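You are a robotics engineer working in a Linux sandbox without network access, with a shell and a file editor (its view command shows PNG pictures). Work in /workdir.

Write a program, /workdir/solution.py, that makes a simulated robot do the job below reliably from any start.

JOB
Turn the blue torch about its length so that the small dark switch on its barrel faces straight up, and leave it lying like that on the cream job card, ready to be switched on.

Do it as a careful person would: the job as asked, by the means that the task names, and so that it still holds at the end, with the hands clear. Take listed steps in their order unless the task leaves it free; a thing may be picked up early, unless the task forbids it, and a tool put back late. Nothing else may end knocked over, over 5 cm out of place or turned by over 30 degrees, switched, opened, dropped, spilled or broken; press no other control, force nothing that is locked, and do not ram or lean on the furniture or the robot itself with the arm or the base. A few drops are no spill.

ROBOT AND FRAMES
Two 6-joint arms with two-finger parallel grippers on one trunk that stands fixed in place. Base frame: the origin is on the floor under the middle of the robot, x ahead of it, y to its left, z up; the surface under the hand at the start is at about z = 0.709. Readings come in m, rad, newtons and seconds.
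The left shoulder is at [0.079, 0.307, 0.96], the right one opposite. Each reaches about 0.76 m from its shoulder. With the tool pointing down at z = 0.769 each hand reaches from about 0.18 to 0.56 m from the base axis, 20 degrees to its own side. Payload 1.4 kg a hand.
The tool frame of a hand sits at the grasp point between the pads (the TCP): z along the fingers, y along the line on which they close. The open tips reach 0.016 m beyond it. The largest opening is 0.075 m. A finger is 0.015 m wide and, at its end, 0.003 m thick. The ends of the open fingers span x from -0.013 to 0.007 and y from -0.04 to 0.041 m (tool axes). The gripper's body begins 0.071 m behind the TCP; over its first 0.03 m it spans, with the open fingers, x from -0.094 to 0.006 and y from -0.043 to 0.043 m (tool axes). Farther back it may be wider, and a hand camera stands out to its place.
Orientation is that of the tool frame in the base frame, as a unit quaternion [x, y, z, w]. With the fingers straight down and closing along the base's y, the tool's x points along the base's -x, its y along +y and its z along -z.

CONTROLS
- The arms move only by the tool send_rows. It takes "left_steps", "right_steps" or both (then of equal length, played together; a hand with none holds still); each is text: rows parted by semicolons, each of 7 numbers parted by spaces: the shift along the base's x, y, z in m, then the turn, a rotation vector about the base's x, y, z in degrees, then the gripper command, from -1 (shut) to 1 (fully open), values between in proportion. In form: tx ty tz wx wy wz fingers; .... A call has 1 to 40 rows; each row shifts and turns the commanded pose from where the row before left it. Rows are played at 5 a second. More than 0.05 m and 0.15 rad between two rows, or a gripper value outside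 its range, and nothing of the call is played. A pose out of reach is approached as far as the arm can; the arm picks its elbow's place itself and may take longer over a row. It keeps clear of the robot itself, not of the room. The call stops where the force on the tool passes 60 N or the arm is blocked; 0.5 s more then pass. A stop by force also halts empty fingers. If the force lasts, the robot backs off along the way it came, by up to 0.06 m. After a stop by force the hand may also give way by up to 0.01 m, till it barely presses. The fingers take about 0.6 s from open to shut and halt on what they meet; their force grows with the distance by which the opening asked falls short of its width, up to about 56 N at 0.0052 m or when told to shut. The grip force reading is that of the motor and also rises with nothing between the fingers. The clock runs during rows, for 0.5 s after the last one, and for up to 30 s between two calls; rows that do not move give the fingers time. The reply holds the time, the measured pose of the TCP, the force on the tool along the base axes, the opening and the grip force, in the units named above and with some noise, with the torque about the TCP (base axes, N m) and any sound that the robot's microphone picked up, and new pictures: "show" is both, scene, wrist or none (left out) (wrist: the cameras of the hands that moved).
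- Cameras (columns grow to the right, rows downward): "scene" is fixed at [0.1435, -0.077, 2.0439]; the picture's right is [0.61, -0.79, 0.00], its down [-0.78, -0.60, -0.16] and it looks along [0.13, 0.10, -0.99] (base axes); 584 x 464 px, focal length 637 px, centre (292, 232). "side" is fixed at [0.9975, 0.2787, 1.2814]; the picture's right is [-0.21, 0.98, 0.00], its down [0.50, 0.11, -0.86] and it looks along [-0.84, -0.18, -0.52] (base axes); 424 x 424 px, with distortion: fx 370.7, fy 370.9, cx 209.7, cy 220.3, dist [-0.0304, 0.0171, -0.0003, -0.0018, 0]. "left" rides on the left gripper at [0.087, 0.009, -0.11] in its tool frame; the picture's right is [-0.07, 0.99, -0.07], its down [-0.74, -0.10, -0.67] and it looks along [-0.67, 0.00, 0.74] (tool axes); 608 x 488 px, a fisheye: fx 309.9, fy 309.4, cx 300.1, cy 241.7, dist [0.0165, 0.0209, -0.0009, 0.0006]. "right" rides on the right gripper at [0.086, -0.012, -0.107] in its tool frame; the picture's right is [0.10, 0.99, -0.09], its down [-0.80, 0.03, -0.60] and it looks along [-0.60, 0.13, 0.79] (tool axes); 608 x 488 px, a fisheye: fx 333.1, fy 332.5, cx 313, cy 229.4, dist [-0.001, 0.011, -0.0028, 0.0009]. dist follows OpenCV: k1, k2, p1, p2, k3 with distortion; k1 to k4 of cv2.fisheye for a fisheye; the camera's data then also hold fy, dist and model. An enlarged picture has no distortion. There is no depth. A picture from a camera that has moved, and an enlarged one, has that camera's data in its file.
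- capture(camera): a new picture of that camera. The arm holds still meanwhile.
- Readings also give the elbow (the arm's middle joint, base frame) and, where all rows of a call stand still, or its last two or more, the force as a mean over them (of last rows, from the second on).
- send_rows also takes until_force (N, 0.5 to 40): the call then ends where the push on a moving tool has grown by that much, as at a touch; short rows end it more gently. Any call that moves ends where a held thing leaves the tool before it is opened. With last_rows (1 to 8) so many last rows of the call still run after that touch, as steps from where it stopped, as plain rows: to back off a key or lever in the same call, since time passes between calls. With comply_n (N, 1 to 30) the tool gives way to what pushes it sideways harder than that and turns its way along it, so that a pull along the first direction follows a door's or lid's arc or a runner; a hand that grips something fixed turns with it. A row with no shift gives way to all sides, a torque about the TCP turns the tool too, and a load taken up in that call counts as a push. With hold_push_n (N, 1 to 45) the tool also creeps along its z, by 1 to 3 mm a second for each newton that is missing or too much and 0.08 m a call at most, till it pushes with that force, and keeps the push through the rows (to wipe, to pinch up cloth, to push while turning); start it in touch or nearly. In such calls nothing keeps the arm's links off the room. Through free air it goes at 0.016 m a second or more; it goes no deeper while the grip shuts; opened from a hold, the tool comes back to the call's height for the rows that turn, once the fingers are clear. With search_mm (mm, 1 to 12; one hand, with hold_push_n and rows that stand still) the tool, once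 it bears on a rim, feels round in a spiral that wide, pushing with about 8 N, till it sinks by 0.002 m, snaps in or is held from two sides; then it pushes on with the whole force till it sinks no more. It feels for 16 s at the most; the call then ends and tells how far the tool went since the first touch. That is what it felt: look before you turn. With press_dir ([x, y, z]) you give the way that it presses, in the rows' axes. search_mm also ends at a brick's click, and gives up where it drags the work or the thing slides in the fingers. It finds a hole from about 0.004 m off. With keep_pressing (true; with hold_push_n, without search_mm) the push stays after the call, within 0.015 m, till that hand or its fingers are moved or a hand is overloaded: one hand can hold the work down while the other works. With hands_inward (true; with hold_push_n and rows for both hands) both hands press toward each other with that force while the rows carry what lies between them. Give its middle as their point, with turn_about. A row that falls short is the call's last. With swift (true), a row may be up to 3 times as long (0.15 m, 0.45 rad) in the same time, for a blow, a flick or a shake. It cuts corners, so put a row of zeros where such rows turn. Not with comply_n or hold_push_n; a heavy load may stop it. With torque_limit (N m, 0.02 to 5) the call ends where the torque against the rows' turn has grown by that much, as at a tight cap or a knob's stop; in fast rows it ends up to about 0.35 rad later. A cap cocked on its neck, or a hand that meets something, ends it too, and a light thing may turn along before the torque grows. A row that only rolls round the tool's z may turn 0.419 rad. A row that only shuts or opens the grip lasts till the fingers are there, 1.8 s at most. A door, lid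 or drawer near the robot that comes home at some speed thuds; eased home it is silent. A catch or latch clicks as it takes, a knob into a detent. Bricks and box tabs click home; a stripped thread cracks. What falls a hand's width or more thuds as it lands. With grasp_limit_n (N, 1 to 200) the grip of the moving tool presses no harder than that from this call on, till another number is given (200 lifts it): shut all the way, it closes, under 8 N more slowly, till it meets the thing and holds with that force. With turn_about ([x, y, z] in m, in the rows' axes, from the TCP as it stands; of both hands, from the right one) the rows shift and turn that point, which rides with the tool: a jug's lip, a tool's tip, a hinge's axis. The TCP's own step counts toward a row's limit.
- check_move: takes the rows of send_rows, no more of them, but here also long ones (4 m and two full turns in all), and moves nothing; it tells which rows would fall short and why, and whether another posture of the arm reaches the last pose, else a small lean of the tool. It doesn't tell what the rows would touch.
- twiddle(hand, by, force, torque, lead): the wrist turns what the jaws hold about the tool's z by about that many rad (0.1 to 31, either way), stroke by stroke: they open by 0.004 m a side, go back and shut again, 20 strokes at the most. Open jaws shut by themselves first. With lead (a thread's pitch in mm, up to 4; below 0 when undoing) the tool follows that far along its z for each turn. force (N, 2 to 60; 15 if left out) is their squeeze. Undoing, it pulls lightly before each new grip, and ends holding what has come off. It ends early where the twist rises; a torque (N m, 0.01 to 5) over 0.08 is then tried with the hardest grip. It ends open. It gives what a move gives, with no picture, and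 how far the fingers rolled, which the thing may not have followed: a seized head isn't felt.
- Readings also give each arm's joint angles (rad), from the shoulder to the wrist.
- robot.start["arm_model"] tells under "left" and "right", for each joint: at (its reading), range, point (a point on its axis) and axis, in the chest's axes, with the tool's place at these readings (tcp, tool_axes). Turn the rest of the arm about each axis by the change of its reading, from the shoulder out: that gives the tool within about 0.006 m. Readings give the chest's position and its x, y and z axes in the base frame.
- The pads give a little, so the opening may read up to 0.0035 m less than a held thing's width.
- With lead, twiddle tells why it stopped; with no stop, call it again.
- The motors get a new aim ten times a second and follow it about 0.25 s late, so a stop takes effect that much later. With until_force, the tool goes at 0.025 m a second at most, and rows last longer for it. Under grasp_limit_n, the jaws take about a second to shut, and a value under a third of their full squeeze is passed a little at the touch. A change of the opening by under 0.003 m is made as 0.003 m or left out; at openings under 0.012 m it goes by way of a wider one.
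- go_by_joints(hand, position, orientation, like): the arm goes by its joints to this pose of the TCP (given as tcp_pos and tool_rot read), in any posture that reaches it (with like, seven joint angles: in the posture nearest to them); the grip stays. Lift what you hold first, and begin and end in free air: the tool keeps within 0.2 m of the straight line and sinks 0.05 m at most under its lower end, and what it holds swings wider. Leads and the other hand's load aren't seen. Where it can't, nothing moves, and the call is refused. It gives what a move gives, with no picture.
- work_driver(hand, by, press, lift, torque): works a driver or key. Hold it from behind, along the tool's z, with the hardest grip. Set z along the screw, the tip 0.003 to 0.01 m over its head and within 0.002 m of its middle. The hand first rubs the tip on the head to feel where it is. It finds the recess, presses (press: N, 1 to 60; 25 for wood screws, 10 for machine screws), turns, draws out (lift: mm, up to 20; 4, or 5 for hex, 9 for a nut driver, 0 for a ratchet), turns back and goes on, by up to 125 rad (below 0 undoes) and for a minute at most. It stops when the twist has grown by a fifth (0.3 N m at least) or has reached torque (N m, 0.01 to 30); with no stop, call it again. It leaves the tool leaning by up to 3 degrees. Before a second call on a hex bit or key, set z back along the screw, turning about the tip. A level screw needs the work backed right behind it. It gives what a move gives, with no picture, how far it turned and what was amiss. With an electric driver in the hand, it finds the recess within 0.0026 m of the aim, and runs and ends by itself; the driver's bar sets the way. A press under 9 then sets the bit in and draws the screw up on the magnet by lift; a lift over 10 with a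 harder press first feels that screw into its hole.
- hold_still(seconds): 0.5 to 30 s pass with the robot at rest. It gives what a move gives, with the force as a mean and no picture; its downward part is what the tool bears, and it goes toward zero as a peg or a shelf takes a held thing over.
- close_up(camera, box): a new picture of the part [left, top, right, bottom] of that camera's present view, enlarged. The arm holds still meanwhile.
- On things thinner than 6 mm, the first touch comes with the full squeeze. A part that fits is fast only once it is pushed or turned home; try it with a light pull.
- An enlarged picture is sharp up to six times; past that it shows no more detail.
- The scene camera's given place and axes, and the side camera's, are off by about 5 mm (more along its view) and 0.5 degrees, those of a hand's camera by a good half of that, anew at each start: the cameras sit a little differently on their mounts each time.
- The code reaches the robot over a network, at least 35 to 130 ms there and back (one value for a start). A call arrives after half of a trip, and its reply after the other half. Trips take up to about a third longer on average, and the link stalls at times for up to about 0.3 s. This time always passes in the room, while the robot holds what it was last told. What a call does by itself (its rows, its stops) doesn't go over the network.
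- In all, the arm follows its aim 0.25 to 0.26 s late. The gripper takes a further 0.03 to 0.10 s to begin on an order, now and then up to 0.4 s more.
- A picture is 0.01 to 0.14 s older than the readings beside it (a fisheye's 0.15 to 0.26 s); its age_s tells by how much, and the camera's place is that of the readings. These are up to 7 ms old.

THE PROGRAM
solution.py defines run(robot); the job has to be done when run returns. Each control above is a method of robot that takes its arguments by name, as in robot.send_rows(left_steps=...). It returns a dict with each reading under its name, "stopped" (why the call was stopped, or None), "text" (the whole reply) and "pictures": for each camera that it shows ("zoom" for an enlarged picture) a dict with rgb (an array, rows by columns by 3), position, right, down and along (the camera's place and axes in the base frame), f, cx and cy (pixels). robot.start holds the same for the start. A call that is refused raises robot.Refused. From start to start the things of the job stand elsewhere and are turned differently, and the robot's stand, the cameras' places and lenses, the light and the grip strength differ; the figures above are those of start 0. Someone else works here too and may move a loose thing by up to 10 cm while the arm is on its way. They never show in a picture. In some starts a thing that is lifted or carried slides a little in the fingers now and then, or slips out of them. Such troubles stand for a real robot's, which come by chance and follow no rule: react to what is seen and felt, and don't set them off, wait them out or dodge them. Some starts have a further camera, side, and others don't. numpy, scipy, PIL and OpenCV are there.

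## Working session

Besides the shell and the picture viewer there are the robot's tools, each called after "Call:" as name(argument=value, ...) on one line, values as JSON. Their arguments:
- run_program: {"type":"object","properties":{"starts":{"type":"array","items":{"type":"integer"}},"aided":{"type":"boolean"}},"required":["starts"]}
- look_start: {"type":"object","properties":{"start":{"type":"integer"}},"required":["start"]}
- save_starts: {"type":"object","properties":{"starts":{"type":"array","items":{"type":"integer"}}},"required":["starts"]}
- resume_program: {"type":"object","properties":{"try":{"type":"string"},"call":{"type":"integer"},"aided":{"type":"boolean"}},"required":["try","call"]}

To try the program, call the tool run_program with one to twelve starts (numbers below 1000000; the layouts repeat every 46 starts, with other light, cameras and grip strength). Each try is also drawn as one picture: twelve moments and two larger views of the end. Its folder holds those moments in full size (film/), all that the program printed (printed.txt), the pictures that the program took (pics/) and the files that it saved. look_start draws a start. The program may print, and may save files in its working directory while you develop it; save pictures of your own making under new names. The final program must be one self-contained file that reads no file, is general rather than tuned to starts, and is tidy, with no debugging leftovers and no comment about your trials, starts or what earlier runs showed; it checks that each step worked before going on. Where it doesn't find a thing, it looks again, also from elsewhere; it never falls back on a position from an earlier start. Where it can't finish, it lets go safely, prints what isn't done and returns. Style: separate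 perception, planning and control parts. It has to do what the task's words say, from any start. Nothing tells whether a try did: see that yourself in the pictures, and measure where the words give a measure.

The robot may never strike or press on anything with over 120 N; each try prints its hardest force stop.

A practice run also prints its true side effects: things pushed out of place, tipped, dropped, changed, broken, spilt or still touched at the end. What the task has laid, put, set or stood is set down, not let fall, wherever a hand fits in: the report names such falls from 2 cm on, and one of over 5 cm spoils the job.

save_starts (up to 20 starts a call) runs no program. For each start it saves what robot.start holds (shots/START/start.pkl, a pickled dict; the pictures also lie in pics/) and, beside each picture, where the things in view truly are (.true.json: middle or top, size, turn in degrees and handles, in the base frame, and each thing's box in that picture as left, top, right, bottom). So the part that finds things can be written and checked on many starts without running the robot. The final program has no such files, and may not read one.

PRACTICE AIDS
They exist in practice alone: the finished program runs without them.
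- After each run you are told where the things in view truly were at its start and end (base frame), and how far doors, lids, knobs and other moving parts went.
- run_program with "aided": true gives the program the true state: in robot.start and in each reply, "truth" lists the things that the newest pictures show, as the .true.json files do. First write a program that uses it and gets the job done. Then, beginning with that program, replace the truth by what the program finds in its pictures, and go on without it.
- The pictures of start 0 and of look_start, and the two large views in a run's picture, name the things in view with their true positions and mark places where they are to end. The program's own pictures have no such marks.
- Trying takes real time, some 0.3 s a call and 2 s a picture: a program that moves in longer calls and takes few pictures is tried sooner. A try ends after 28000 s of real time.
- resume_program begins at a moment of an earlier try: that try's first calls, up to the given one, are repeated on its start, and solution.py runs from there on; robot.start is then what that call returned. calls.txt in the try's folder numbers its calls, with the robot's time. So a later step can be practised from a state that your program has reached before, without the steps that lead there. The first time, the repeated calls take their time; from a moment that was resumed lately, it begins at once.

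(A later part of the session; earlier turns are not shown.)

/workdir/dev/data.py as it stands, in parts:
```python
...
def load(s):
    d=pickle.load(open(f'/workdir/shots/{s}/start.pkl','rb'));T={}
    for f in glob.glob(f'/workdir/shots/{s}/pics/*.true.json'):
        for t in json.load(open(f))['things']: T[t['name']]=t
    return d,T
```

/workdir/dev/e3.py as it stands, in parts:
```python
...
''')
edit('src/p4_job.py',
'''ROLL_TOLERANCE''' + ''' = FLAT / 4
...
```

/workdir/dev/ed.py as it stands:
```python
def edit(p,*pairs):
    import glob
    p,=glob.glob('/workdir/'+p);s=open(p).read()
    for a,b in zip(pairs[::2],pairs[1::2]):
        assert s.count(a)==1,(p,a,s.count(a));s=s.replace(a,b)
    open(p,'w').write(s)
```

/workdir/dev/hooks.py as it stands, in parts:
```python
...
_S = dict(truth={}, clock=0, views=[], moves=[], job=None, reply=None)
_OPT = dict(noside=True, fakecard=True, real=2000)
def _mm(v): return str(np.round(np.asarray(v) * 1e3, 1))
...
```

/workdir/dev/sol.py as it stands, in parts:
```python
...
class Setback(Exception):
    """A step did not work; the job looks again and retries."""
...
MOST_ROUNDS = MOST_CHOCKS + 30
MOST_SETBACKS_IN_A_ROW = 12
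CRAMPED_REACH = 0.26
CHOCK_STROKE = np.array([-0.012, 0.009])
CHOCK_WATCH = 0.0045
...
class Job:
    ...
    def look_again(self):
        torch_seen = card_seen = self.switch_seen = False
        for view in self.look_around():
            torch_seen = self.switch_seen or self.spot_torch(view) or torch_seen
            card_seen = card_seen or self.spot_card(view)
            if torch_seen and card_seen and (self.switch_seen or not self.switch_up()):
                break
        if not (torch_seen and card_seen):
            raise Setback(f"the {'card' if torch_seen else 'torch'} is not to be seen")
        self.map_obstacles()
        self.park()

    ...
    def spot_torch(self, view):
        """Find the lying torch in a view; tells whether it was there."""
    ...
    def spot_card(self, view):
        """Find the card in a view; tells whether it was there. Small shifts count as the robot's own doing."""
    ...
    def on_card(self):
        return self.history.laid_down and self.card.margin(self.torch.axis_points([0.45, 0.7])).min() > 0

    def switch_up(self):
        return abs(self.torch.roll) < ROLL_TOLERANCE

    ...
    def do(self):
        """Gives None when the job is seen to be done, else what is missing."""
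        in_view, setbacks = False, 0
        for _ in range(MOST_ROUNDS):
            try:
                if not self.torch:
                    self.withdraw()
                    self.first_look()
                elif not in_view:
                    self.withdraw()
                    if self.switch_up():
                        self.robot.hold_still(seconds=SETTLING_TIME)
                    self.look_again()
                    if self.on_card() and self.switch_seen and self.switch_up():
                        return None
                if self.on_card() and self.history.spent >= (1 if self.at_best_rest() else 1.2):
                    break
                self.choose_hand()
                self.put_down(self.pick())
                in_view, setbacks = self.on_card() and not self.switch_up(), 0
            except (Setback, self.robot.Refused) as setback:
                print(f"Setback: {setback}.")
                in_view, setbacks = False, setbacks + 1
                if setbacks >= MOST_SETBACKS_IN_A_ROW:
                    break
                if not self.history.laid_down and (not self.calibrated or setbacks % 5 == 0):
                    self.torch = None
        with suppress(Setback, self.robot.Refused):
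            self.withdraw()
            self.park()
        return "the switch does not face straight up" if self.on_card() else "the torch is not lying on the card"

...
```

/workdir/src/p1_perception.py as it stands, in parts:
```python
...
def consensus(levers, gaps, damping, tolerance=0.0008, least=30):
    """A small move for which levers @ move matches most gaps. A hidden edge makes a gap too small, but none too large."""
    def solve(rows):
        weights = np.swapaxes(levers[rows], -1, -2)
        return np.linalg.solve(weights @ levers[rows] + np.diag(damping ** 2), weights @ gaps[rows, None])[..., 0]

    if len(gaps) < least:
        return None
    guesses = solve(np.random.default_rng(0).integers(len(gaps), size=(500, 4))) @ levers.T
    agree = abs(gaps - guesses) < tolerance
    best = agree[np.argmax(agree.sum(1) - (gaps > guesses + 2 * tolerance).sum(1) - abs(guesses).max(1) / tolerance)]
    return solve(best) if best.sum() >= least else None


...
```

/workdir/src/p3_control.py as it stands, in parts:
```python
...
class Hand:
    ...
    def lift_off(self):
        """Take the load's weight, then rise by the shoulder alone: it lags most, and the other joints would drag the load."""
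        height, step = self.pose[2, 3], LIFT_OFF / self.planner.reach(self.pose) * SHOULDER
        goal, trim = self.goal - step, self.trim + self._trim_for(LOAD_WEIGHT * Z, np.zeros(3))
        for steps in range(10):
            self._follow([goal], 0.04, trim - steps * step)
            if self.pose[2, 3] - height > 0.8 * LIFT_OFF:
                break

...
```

```bash
cd /workdir/dev; python - <<'E'
from ed import edit
edit('src/p4_job.py',
'''        self.spot_card(view)
        if not self.spot_torch(view):
            raise Setback("the torch did not stay where it was put")
''','''        if not all([self.spot_card(view), self.spot_torch(view)]):
            raise Setback("the torch was not seen lying on the card")
''',
'''MOST_SETBACKS_IN_A_ROW = 12
''','''MOST_SETBACKS_IN_A_ROW = 12
ROUNDS_PER_OVERVIEW = 4
''',
'''        in_view, setbacks = False, 0
        for _ in range(MOST_ROUNDS):
''','''        look_due, setbacks = True, 0
        for count in range(MOST_ROUNDS):
''',
'''                elif not in_view:
''','''                elif look_due or count % ROUNDS_PER_OVERVIEW == 0:
''',
'''                in_view, setbacks = self.on_card() and not self.switch_up(), 0
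''','''                look_due, setbacks = self.switch_up() or not self.on_card(), 0
''',
'''                in_view, setbacks = False, setbacks + 1
''','''                look_due, setbacks = True, setbacks + 1
''')
E
sed -i 's/_OPT = dict(noside=True, fakecard=True, real=2000)/_OPT = dict(real=3000)/' hooks.py; ./build.sh hooks; awk 'length>120{print FILENAME": "FNR": "length}' ../src/*.py; grep -n "#" sol.py | grep -v "=====" | cut -c1-170
```

```text
../src/p1_perception.py: 398: 122
../src/p3_control.py: 152: 126
19:# Geometry. Poses are 4 x 4 matrices; most functions take stacks of them.
134:# Perception
137:# Outline of the torch, in torch lengths: (distance from the lens, radius).
738:# Planning
741:# The torch rests on one of ten flats, and the switch sits over the edge between two of them. With the switch
742:# straight up the torch stands on an edge, and it stays there only if it is chocked: its heel, the lowest point of
743:# the head, stands on the bench hard by the card, and the head leans a little on the card's edge.
757:# Balls that cover the hand above its fingers, in the tool frame: (x, y, z, radius). The first is the camera.
1057:# Control
1237:# The job
1267:    # ---- looking
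1412:    # ---- handling
```

Call:
run_program(starts=[49,55,57,63,67,80,125], aided=true)

```text
start 49: the program ran to its end; ended at 563 s after 400 calls; force stops 0; side effects: none; picture: runs/037_start49/film.png
truly, at the start (base frame, m): torch middle [0.403, 0.086, 0.747], turned -172.0 degrees; job card middle [0.296, -0.065, 0.695], turned -77.0 degrees; shaft blank middle [0.397, 0.134, 0.703], turned -82.0 degrees; dark green tray middle [0.409, 0.186, 0.71], turned -172.0 degrees; shaft blank middle [0.547, -0.259, 0.865], turned -7.0 degrees; shaft blank middle [0.551, -0.256, 0.872], turned -2.0 degrees; shaft blank middle [0.558, -0.245, 0.869], turned 0.0 degrees; shaft blank middle [0.577, -0.214, 0.871], turned -177.0 degrees; shaft blank middle [0.543, -0.281, 0.858], turned -10.0 degrees; shaft blank middle [0.594, -0.172, 0.858], turned 87.0 degrees; shaft blank middle [0.57, -0.256, 0.864], turned -4.0 degrees; shaft blank middle [0.583, -0.247, 0.862], turned -10.0 degrees; shaft blank middle [0.557, -0.284, 0.865], turned -8.0 degrees; shaft blank middle [0.587, -0.267, 0.864], turned -5.0 degrees; driving dog middle [0.425, -0.315, 0.7], turned 165.0 degrees; shaft blank middle [0.625, -0.19, 0.864], turned 88.0 degrees
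truly, at the end (base frame, m): torch middle [0.317, -0.063, 0.718], turned -33.0 degrees; job card middle [0.292, -0.064, 0.695], turned -77.0 degrees; shaft blank middle [0.543, -0.281, 0.858], turned -10.0 degrees; shaft blank middle [0.54, -0.251, 0.858], turned -10.0 degrees; shaft blank middle [0.547, -0.259, 0.865], turned -7.0 degrees; shaft blank middle [0.557, -0.284, 0.865], turned -8.0 degrees; shaft blank middle [0.551, -0.256, 0.872], turned -2.0 degrees; shaft blank middle [0.535, -0.217, 0.864], turned 177.0 degrees; driving dog middle [0.425, -0.315, 0.7], turned 165.0 degrees; shaft blank middle [0.417, -0.483, 0.699], turned -176.0 degrees; shaft blank middle [0.558, -0.245, 0.869], turned 0.0 degrees; steel shaft stand middle [0.438, 0.503, 0.714], turned -178.0 degrees; shaft blank middle [0.57, -0.256, 0.864], turned -4.0 degrees; dog thumb screw middle [0.46, -0.324, 0.7], turned to 0.0 degrees (shut 0.0, open 810.0); red parts bin middle [0.478, 0.4, 0.72], turned -163.0 degrees; shaft blank middle [0.587, -0.267, 0.864], turned -5.0 degrees
truly, parts that move: dog thumb screw turns from 0 (shut) to 810 (open) degrees: 0 at the start, 0 to 0 on the way, 0 at the end; yellow gauge case lid turns from 0 (shut) to 110 (open) degrees: -0 at the start, -0 to -0 on the way, -0 at the end

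start 55: the program ran to its end; ended at 227 s after 145 calls; force stops 0; side effects: none; picture: runs/037_start55/film.png
truly, at the start (base frame, m): torch middle [0.422, 0.037, 0.755], turned 169.0 degrees; job card middle [0.377, -0.202, 0.705], turned -16.0 degrees; steel shaft stand middle [0.53, 0.471, 0.723], turned 147.0 degrees; shaft blank middle [0.53, -0.322, 0.87], turned -177.0 degrees; shaft blank middle [0.54, -0.307, 0.876], turned -179.0 degrees; shaft blank middle [0.547, -0.341, 0.87], turned -6.0 degrees; shaft blank middle [0.559, -0.345, 0.883], turned 2.0 degrees; shaft blank middle [0.566, -0.334, 0.88], turned 4.0 degrees; shaft blank middle [0.582, -0.301, 0.882], turned -173.0 degrees; shaft blank middle [0.552, -0.371, 0.87], turned -6.0 degrees; shaft blank middle [0.578, -0.344, 0.876], turned 0.0 degrees; shaft blank middle [0.596, -0.258, 0.87], turned 91.0 degrees; shaft blank middle [0.567, -0.374, 0.877], turned -4.0 degrees; shaft blank middle [0.59, -0.334, 0.873], turned -6.0 degrees; shaft blank middle [0.579, -0.36, 0.87], turned -10.0 degrees; shaft blank middle [0.563, -0.389, 0.87], turned -8.0 degrees
truly, at the end (base frame, m): torch middle [0.372, -0.226, 0.726], turned -152.0 degrees; job card middle [0.377, -0.2, 0.705], turned -16.0 degrees; shaft blank middle [0.53, -0.322, 0.87], turned -177.0 degrees; shaft blank middle [0.54, -0.307, 0.876], turned -179.0 degrees; shaft blank middle [0.547, -0.341, 0.87], turned -6.0 degrees; shaft blank middle [0.552, -0.371, 0.87], turned -6.0 degrees; shaft blank middle [0.559, -0.345, 0.883], turned 2.0 degrees; shaft blank middle [0.563, -0.389, 0.87], turned -8.0 degrees; shaft blank middle [0.566, -0.334, 0.88], turned 4.0 degrees; shaft blank middle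 [0.567, -0.374, 0.877], turned -4.0 degrees; shaft blank middle [0.578, -0.344, 0.876], turned 0.0 degrees; shaft blank middle [0.579, -0.36, 0.87], turned -10.0 degrees; driving dog middle [0.446, -0.392, 0.711], turned 127.0 degrees; shaft blank middle [0.581, -0.403, 0.87], turned -12.0 degrees; shaft blank middle [0.582, -0.301, 0.882], turned -173.0 degrees; shaft blank middle [0.59, -0.334, 0.873], turned -6.0 degrees
truly, parts that move: dog thumb screw turns from 0 (shut) to 810 (open) degrees: 0 at the start, 0 to 0 on the way, 0 at the end; dog screw stem slides from 0 (shut) to 3 (open) mm: -0 at the start, -0 to -0 on the way, -0 at the end; yellow gauge case lid turns from 0 (shut) to 110 (open) degrees: -0 at the start, -0 to -0 on the way, -0 at the end

start 57: the program ran to its end; ended at 315 s after 225 calls; force stops 0; side effects: none; picture: runs/037_start57/film.png
truly, at the start (base frame, m): torch middle [0.373, 0.098, 0.704], turned -177.0 degrees; job card middle [0.42, -0.063, 0.678], turned -103.0 degrees; shaft blank middle [0.571, -0.198, 0.836], turned -178.0 degrees; shaft blank middle [0.581, -0.185, 0.842], turned 180.0 degrees; shaft blank middle [0.361, 0.127, 0.686], turned -87.0 degrees; dark green tray middle [0.377, 0.177, 0.693], turned -177.0 degrees; shaft blank middle [0.588, -0.217, 0.836], turned -7.0 degrees; shaft blank middle [0.595, -0.225, 0.842], turned -4.0 degrees; shaft blank middle [0.599, -0.221, 0.849], turned 1.0 degrees; shaft blank middle [0.605, -0.211, 0.847], turned 3.0 degrees; shaft blank middle [0.592, -0.246, 0.836], turned -7.0 degrees; shaft blank middle [0.621, -0.18, 0.848], turned -174.0 degrees; shaft blank middle [0.606, -0.249, 0.843], turned -5.0 degrees; shaft blank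 middle [0.617, -0.221, 0.842], turned -1.0 degrees; shaft blank middle [0.602, -0.263, 0.836], turned -9.0 degrees; shaft blank middle [0.618, -0.235, 0.836], turned -11.0 degrees
truly, at the end (base frame, m): torch middle [0.406, -0.061, 0.701], turned -142.0 degrees; job card middle [0.429, -0.065, 0.678], turned -99.0 degrees; red parts bin middle [0.451, 0.37, 0.702], turned -177.0 degrees; feed handwheel middle [0.214, -0.676, 0.768], turned to 0.0 degrees (shut -720.0, open 720.0); infeed lever middle [0.347, -0.724, 0.868], turned to 0.0 degrees (shut 0.0, open 50.0); steel shaft stand middle [0.455, 0.495, 0.697], turned -176.0 degrees; feed rate knob middle [0.276, -0.741, 0.865], turned to 0.0 degrees (shut 0.0, open 180.0); shaft blank middle [0.469, -0.442, 0.682], turned -173.0 degrees; dark green tray middle [0.377, 0.176, 0.693], turned -177.0 degrees; shaft blank middle [0.592, -0.246, 0.836], turned -7.0 degrees; shaft blank middle [0.571, -0.198, 0.836], turned -178.0 degrees; shaft blank middle [0.602, -0.263, 0.836], turned -9.0 degrees; shaft blank middle [0.588, -0.217, 0.836], turned -7.0 degrees; shaft blank middle [0.595, -0.225, 0.842], turned -4.0 degrees; shaft blank middle [0.606, -0.249, 0.843], turned -5.0 degrees; second dwell knob middle [0.404, -0.731, 0.865], turned to 0.0 degrees (shut 0.0, open 180.0)
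truly, parts that move: feed handwheel turns from -720 (shut) to 720 (open) degrees: 0 at the start, 0 to 0 on the way, 0 at the end; infeed lever turns from 0 (shut) to 50 (open) degrees: 0 at the start, 0 to 0 on the way, 0 at the end; feed rate knob turns from 0 (shut) to 180 (open) degrees: 0 at the start, 0 to 0 on the way, 0 at the end; yellow gauge case lid turns from 0 (shut) to 110 (open) degrees: -0 at the start, -0 to -0 on the way, -0 at the end; second dwell knob turns from 0 (shut) to 180 (open) degrees: 0 at the start, 0 to 0 on the way, 0 at the end

start 63: the program ran to its end; ended at 251 s after 163 calls; force stops 0; side effects: none; picture: runs/037_start63/film.png
truly, at the start (base frame, m): torch middle [0.351, 0.065, 0.713], turned -180.0 degrees; job card middle [0.31, -0.203, 0.69], turned -52.0 degrees; shaft blank middle [0.336, 0.104, 0.697], turned -88.0 degrees; dark green tray middle [0.353, 0.153, 0.704], turned -178.0 degrees; shaft blank middle [0.544, -0.213, 0.856], turned 179.0 degrees; shaft blank middle [0.561, -0.251, 0.863], turned 0.0 degrees; shaft blank middle [0.567, -0.24, 0.86], turned 2.0 degrees; shaft blank middle [0.579, -0.25, 0.856], turned -2.0 degrees; shaft blank middle [0.584, -0.209, 0.862], turned -175.0 degrees; shaft blank middle [0.592, -0.24, 0.853], turned -7.0 degrees; shaft blank middle [0.597, -0.26, 0.856], turned -3.0 degrees; shaft blank middle [0.603, -0.276, 0.856], turned -10.0 degrees; shaft blank middle [0.603, -0.254, 0.85], turned -14.0 degrees; driving dog middle [0.382, -0.373, 0.695], turned 129.0 degrees; shaft blank middle [0.599, -0.167, 0.85], turned 89.0 degrees; dog thumb screw middle [0.404, -0.4, 0.695], turned to 0.0 degrees (shut 0.0, open 810.0)
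truly, at the end (base frame, m): torch middle [0.291, -0.218, 0.71], turned 172.0 degrees; job card middle [0.312, -0.202, 0.69], turned -52.0 degrees; driving dog middle [0.382, -0.373, 0.695], turned 129.0 degrees; dog thumb screw middle [0.404, -0.4, 0.695], turned to 0.0 degrees (shut 0.0, open 810.0); shaft blank middle [0.561, -0.251, 0.863], turned 0.0 degrees; shaft blank middle [0.544, -0.213, 0.856], turned 179.0 degrees; shaft blank middle [0.567, -0.24, 0.86], turned 2.0 degrees; steel shaft stand middle [0.449, 0.476, 0.709], turned 137.0 degrees; red parts bin middle [0.466, 0.336, 0.714], turned -175.0 degrees; shaft blank middle [0.438, -0.478, 0.694], turned -173.0 degrees; shaft blank middle [0.579, -0.25, 0.856], turned -2.0 degrees; shaft blank middle [0.597, -0.26, 0.856], turned -3.0 degrees; shaft blank middle [0.603, -0.276, 0.856], turned -10.0 degrees; shaft blank middle [0.592, -0.24, 0.853], turned -7.0 degrees; shaft blank middle [0.584, -0.209, 0.862], turned -175.0 degrees; dark green tray middle [0.353, 0.153, 0.704], turned -178.0 degrees
truly, parts that move: dog thumb screw turns from 0 (shut) to 810 (open) degrees: 0 at the start, 0 to 0 on the way, 0 at the end; dog screw stem slides from 0 (shut) to 3 (open) mm: -0 at the start, -0 to -0 on the way, -0 at the end; yellow gauge case lid turns from 0 (shut) to 110 (open) degrees: -0 at the start, -0 to -0 on the way, -0 at the end

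start 67: the program ran to its end; ended at 290 s after 175 calls; force stops 0; side effects: none; picture: runs/037_start67/film.png
truly, at the start (base frame, m): torch middle [0.333, 0.095, 0.801], turned -174.0 degrees; job card middle [0.314, -0.073, 0.778], turned 143.0 degrees; shaft blank middle [0.361, 0.173, 0.786], turned -85.0 degrees; dark green tray middle [0.377, 0.231, 0.793], turned -175.0 degrees; shaft blank middle [0.554, -0.234, 0.961], turned -173.0 degrees; shaft blank middle [0.565, -0.217, 0.968], turned -175.0 degrees; shaft blank middle [0.575, -0.253, 0.961], turned -2.0 degrees; shaft blank middle [0.585, -0.261, 0.968], turned 2.0 degrees; shaft blank middle [0.589, -0.257, 0.976], turned 6.0 degrees; shaft blank middle [0.595, -0.245, 0.972], turned 8.0 degrees; shaft blank middle [0.61, -0.207, 0.975], turned -169.0 degrees; shaft blank middle [0.583, -0.287, 0.961], turned -2.0 degrees; shaft blank middle [0.622, -0.158, 0.96], turned 95.0 degrees; shaft blank middle [0.609, -0.255, 0.967], turned 4.0 degrees; shaft blank middle [0.599, -0.288, 0.968], turned 0.0 degrees; shaft blank middle [0.622, -0.242, 0.964], turned -2.0 degrees
truly, at the end (base frame, m): torch middle [0.294, -0.087, 0.802], turned -175.0 degrees; job card middle [0.314, -0.066, 0.778], turned 141.0 degrees; dark green tray middle [0.377, 0.231, 0.793], turned -175.0 degrees; red parts bin middle [0.472, 0.441, 0.806], turned -173.0 degrees; steel shaft stand middle [0.416, 0.551, 0.798], turned 146.0 degrees; driving dog middle [0.478, -0.363, 0.784], turned 153.0 degrees; shaft blank middle [0.361, 0.173, 0.787], turned -85.0 degrees; shaft blank middle [0.554, -0.234, 0.961], turned -173.0 degrees; dog thumb screw middle [0.514, -0.381, 0.784],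 turned to 0.0 degrees (shut 0.0, open 810.0); shaft blank middle [0.48, -0.523, 0.782], turned -170.0 degrees; shaft blank middle [0.583, -0.287, 0.961], turned -2.0 degrees; shaft blank middle [0.575, -0.253, 0.961], turned -2.0 degrees; shaft blank middle [0.565, -0.217, 0.968], turned -175.0 degrees; shaft blank middle [0.596, -0.305, 0.961], turned -4.0 degrees; shaft blank middle [0.585, -0.261, 0.968], turned 2.0 degrees; shaft blank middle [0.589, -0.257, 0.976], turned 6.0 degrees
truly, parts that move: dog thumb screw turns from 0 (shut) to 810 (open) degrees: 0 at the start, 0 to 0 on the way, 0 at the end; dog screw stem slides from -1 (shut) to 3 (open) mm: 0 at the start, 0 to 0 on the way, 0 at the end; yellow gauge case lid turns from 0 (shut) to 110 (open) degrees: -0 at the start, -0 to -0 on the way, -0 at the end

start 80: the program ran to its end; ended at 726 s after 502 calls; force stops 0; side effects: none; picture: runs/037_start80/film.png
truly, at the start (base frame, m): torch middle [0.36, 0.033, 0.761], turned 174.0 degrees; job card middle [0.328, -0.12, 0.711], turned -99.0 degrees; shaft blank middle [0.365, 0.081, 0.719], turned -96.0 degrees; dark green tray middle [0.389, 0.129, 0.725], turned 174.0 degrees; shaft blank middle [0.582, -0.267, 0.888], turned 170.0 degrees; dog thumb screw middle [0.39, -0.363, 0.717], turned to 0.0 degrees (shut 0.0, open 810.0); driving dog middle [0.357, -0.377, 0.717], turned -157.0 degrees; shaft blank middle [0.583, -0.338, 0.881], turned -25.0 degrees; shaft blank middle [0.616, -0.314, 0.876], turned -23.0 degrees; shaft blank middle [0.61, -0.345, 0.875], turned -26.0 degrees; shaft blank middle [0.621, -0.341, 0.881], turned -28.0 degrees; shaft blank middle [0.611, -0.363, 0.875], turned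 -24.0 degrees; red parts bin middle [0.518, 0.295, 0.736], turned 177.0 degrees; shaft blank middle [0.632, -0.368, 0.875], turned -22.0 degrees; ground shaft middle [0.637, -0.378, 0.837], turned 168.0 degrees; ground shaft middle [0.632, -0.401, 0.837], turned 168.0 degrees
truly, at the end (base frame, m): torch middle [0.305, -0.11, 0.735], turned -138.0 degrees; job card middle [0.329, -0.115, 0.711], turned -95.0 degrees; driving dog middle [0.357, -0.377, 0.717], turned -157.0 degrees; dog thumb screw middle [0.39, -0.363, 0.717], turned to 0.0 degrees (shut 0.0, open 810.0); shaft blank middle [0.557, -0.294, 0.886], turned -12.0 degrees; shaft blank middle [0.366, -0.528, 0.715], turned 178.0 degrees; shaft blank middle [0.583, -0.338, 0.881], turned -25.0 degrees; shaft blank middle [0.581, -0.321, 0.881], turned -17.0 degrees; steel shaft stand middle [0.466, 0.409, 0.731], turned -137.0 degrees; shaft blank middle [0.581, -0.3, 0.879], turned -22.0 degrees; shaft blank middle [0.582, -0.267, 0.888], turned 170.0 degrees; shaft blank middle [0.61, -0.345, 0.875], turned -26.0 degrees; shaft blank middle [0.611, -0.363, 0.875], turned -24.0 degrees; shaft blank middle [0.621, -0.341, 0.881], turned -28.0 degrees; shaft blank middle [0.616, -0.314, 0.876], turned -23.0 degrees; red parts bin middle [0.518, 0.295, 0.736], turned 177.0 degrees
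truly, parts that move: dog thumb screw turns from 0 (shut) to 810 (open) degrees: 0 at the start, 0 to 0 on the way, 0 at the end; yellow gauge case lid turns from 0 (shut) to 110 (open) degrees: -0 at the start, -0 to -0 on the way, -0 at the end; dog screw stem slides from 0 (shut) to 3 (open) mm: -0 at the start, -0 to -0 on the way, -0 at the end

start 125: the program ran to its end; ended at 247 s after 159 calls; force stops 0; side effects: none; picture: runs/037_start125/film.png
truly, at the start (base frame, m): torch middle [0.594, 0.103, 0.768], turned -134.0 degrees; job card middle [0.634, -0.066, 0.714], turned -161.0 degrees; dark green tray middle [0.526, 0.183, 0.73], turned -136.0 degrees; shaft blank middle [0.548, 0.132, 0.723], turned -46.0 degrees; red parts bin middle [0.474, 0.402, 0.74], turned -149.0 degrees; steel shaft stand middle [0.422, 0.5, 0.733], turned -96.0 degrees
truly, at the end (base frame, m): torch middle [0.626, -0.044, 0.738], turned 163.0 degrees; job card middle [0.636, -0.071, 0.714], turned -160.0 degrees; steel shaft stand middle [0.422, 0.5, 0.733], turned -96.0 degrees; red parts bin middle [0.474, 0.402, 0.74], turned -149.0 degrees; comparator plunger middle [0.422, 0.635, 0.787], slid to -0.0 (shut 0.0, open 0.012); felt wiping pad middle [0.19, 0.643, 0.725]; comparator lever middle [0.497, 0.638, 0.826], turned to -0.0 degrees (shut 0.0, open 50.0); dark green tray middle [0.526, 0.183, 0.73], turned -136.0 degrees
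truly, parts that move: comparator plunger slides from 0 (shut) to 12 (open) mm: -0 at the start, -0 to -0 on the way, -0 at the end; comparator lever turns from 0 (shut) to 50 (open) degrees: -0 at the start, -0 to -0 on the way, -0 at the end; dog thumb screw turns from 0 (shut) to 810 (open) degrees: 0 at the start, 0 to 0 on the way, 0 at the end; dog screw stem slides from 0 (shut) to 3 (open) mm: -0 at the start, -0 to -0 on the way, -0 at the end; yellow gauge case lid turns from 0 (shut) to 110 (open) degrees: -0 at the start, -0 to -0 on the way, -0 at the end; green comparator button slides from 0 (shut) to 3 (open) mm: -0 at the start, -0 to -0 on the way, -0 at the end
```

```bash
cd /workdir/dev; python summ.py 037; python - <<'E'
from ed import edit
edit('src/p1_perception.py',
'''"""A small move for which levers @ move matches most gaps. A hidden edge makes a gap too small, but none too large."""''',
'''"""A small move for which levers @ move matches most gaps. Hidden edges make gaps too small, never too large."""''')
edit('src/p3_control.py',
'''"""Take the load's weight, then rise by the shoulder alone: it lags most, and the other joints would drag the load."""''',
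'''"""Take the load's weight, then rise by the shoulder alone: the quicker joints would drag the load."""''')
E
./build.sh; cd /workdir; cat src/p[0-9]_*.py > solution.py; awk 'length>120{print FILENAME": "FNR": "length}' solution.py; python - <<'E'
import ast,re,collections
src=open('/workdir/solution.py').read();t=ast.parse(src)
words=collections.Counter(re.findall(r'[A-Za-z_]\w*',src))
for n in ast.walk(t):
    if isinstance(n,(ast.FunctionDef,ast.ClassDef)) and words[n.name]<2: print('unused def',n.name)
    if isinstance(n,ast.Name) and isinstance(n.ctx,ast.Store) and words[n.id]<2: print('unused name',n.id)
    if isinstance(n,ast.Attribute) and isinstance(n.ctx,ast.Store) and not any(isinstance(m,ast.Attribute) and m.attr==n.attr and isinstance(m.ctx,ast.Load) for m in ast.walk(t)): print('unread attr',n.attr)
    if isinstance(n,ast.FunctionDef):
        st={m.id for m in ast.walk(n) if isinstance(m,ast.Name) and isinstance(m.ctx,ast.Store)}|{a.arg for a in n.args.args}
        ld={m.id for m in ast.walk(n) if isinstance(m,ast.Name) and isinstance(m.ctx,ast.Load)}
        if st-ld-{'_','self','cls'}: print('unused local',n.name,st-ld-{'_'})
print([w for w in ('truth','open(','pickle','_OPT') if w in src], len(src.splitlines()))
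E
```

```text
49 r18:rest20 r18/18:(2>18) r10/18:(0>18) r10/-18:(0>18) <slip> r10/18:(-1>-18) r10/18:(1>1) => ('scene', '-2.6', '19') DONE
55 r18:rest20 <slip> r18/-18:(1>2) => ('scene', '0.1', '20') DONE
57 r34:rest21 r34/18:(1>18) r22/18:(1>18) r22/18:(0>2) => ('scene', '3.8', '16') DONE
63 <the fingers did not get down round the torch.> r10:rest21 r-10/18:(2>2) => ('scene', '-1.1', '20') DONE
67 <the fingers did not get down round the torch.> <the fingers did not get down round the torch.> <slip> r10/18:rest20 r6/18:(1>2) => ('scene', '-1.0', '20') DONE
80 r18:rest21 r18/18:(1>18) r10/-18:(2>15) r18/18:(0>14) r10/-18:(1>18) r18/18:(0>15) r18/-18:(-2>-18) r10/18:(0>0) => ('scene', '2.3', '18') DONE
125 <the torch is not under the fingers.> r50:rest19 r46/18:(1>2) => ('scene', '3.2', '16') DONE
unused def run
unused name BARREL_RADIUS
['open('] 1631
```

```bash
cd /workdir; sed -i '/^BARREL_RADIUS = /d' src/p1_perception.py; dev/build.sh; cat src/p[0-9]_*.py > solution.py; python -c "import solution; print('ok')"; rm -rf __pycache__; md5sum solution.py; tail -5 solution.py
```

```text
ok
f1579d05bbd019528be53fbeed07562a  solution.py


def run(robot):
    problem = Job(robot).do()
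    print(f"Not done: {problem}." if problem else "The torch lies on the card with its switch straight up.")
```

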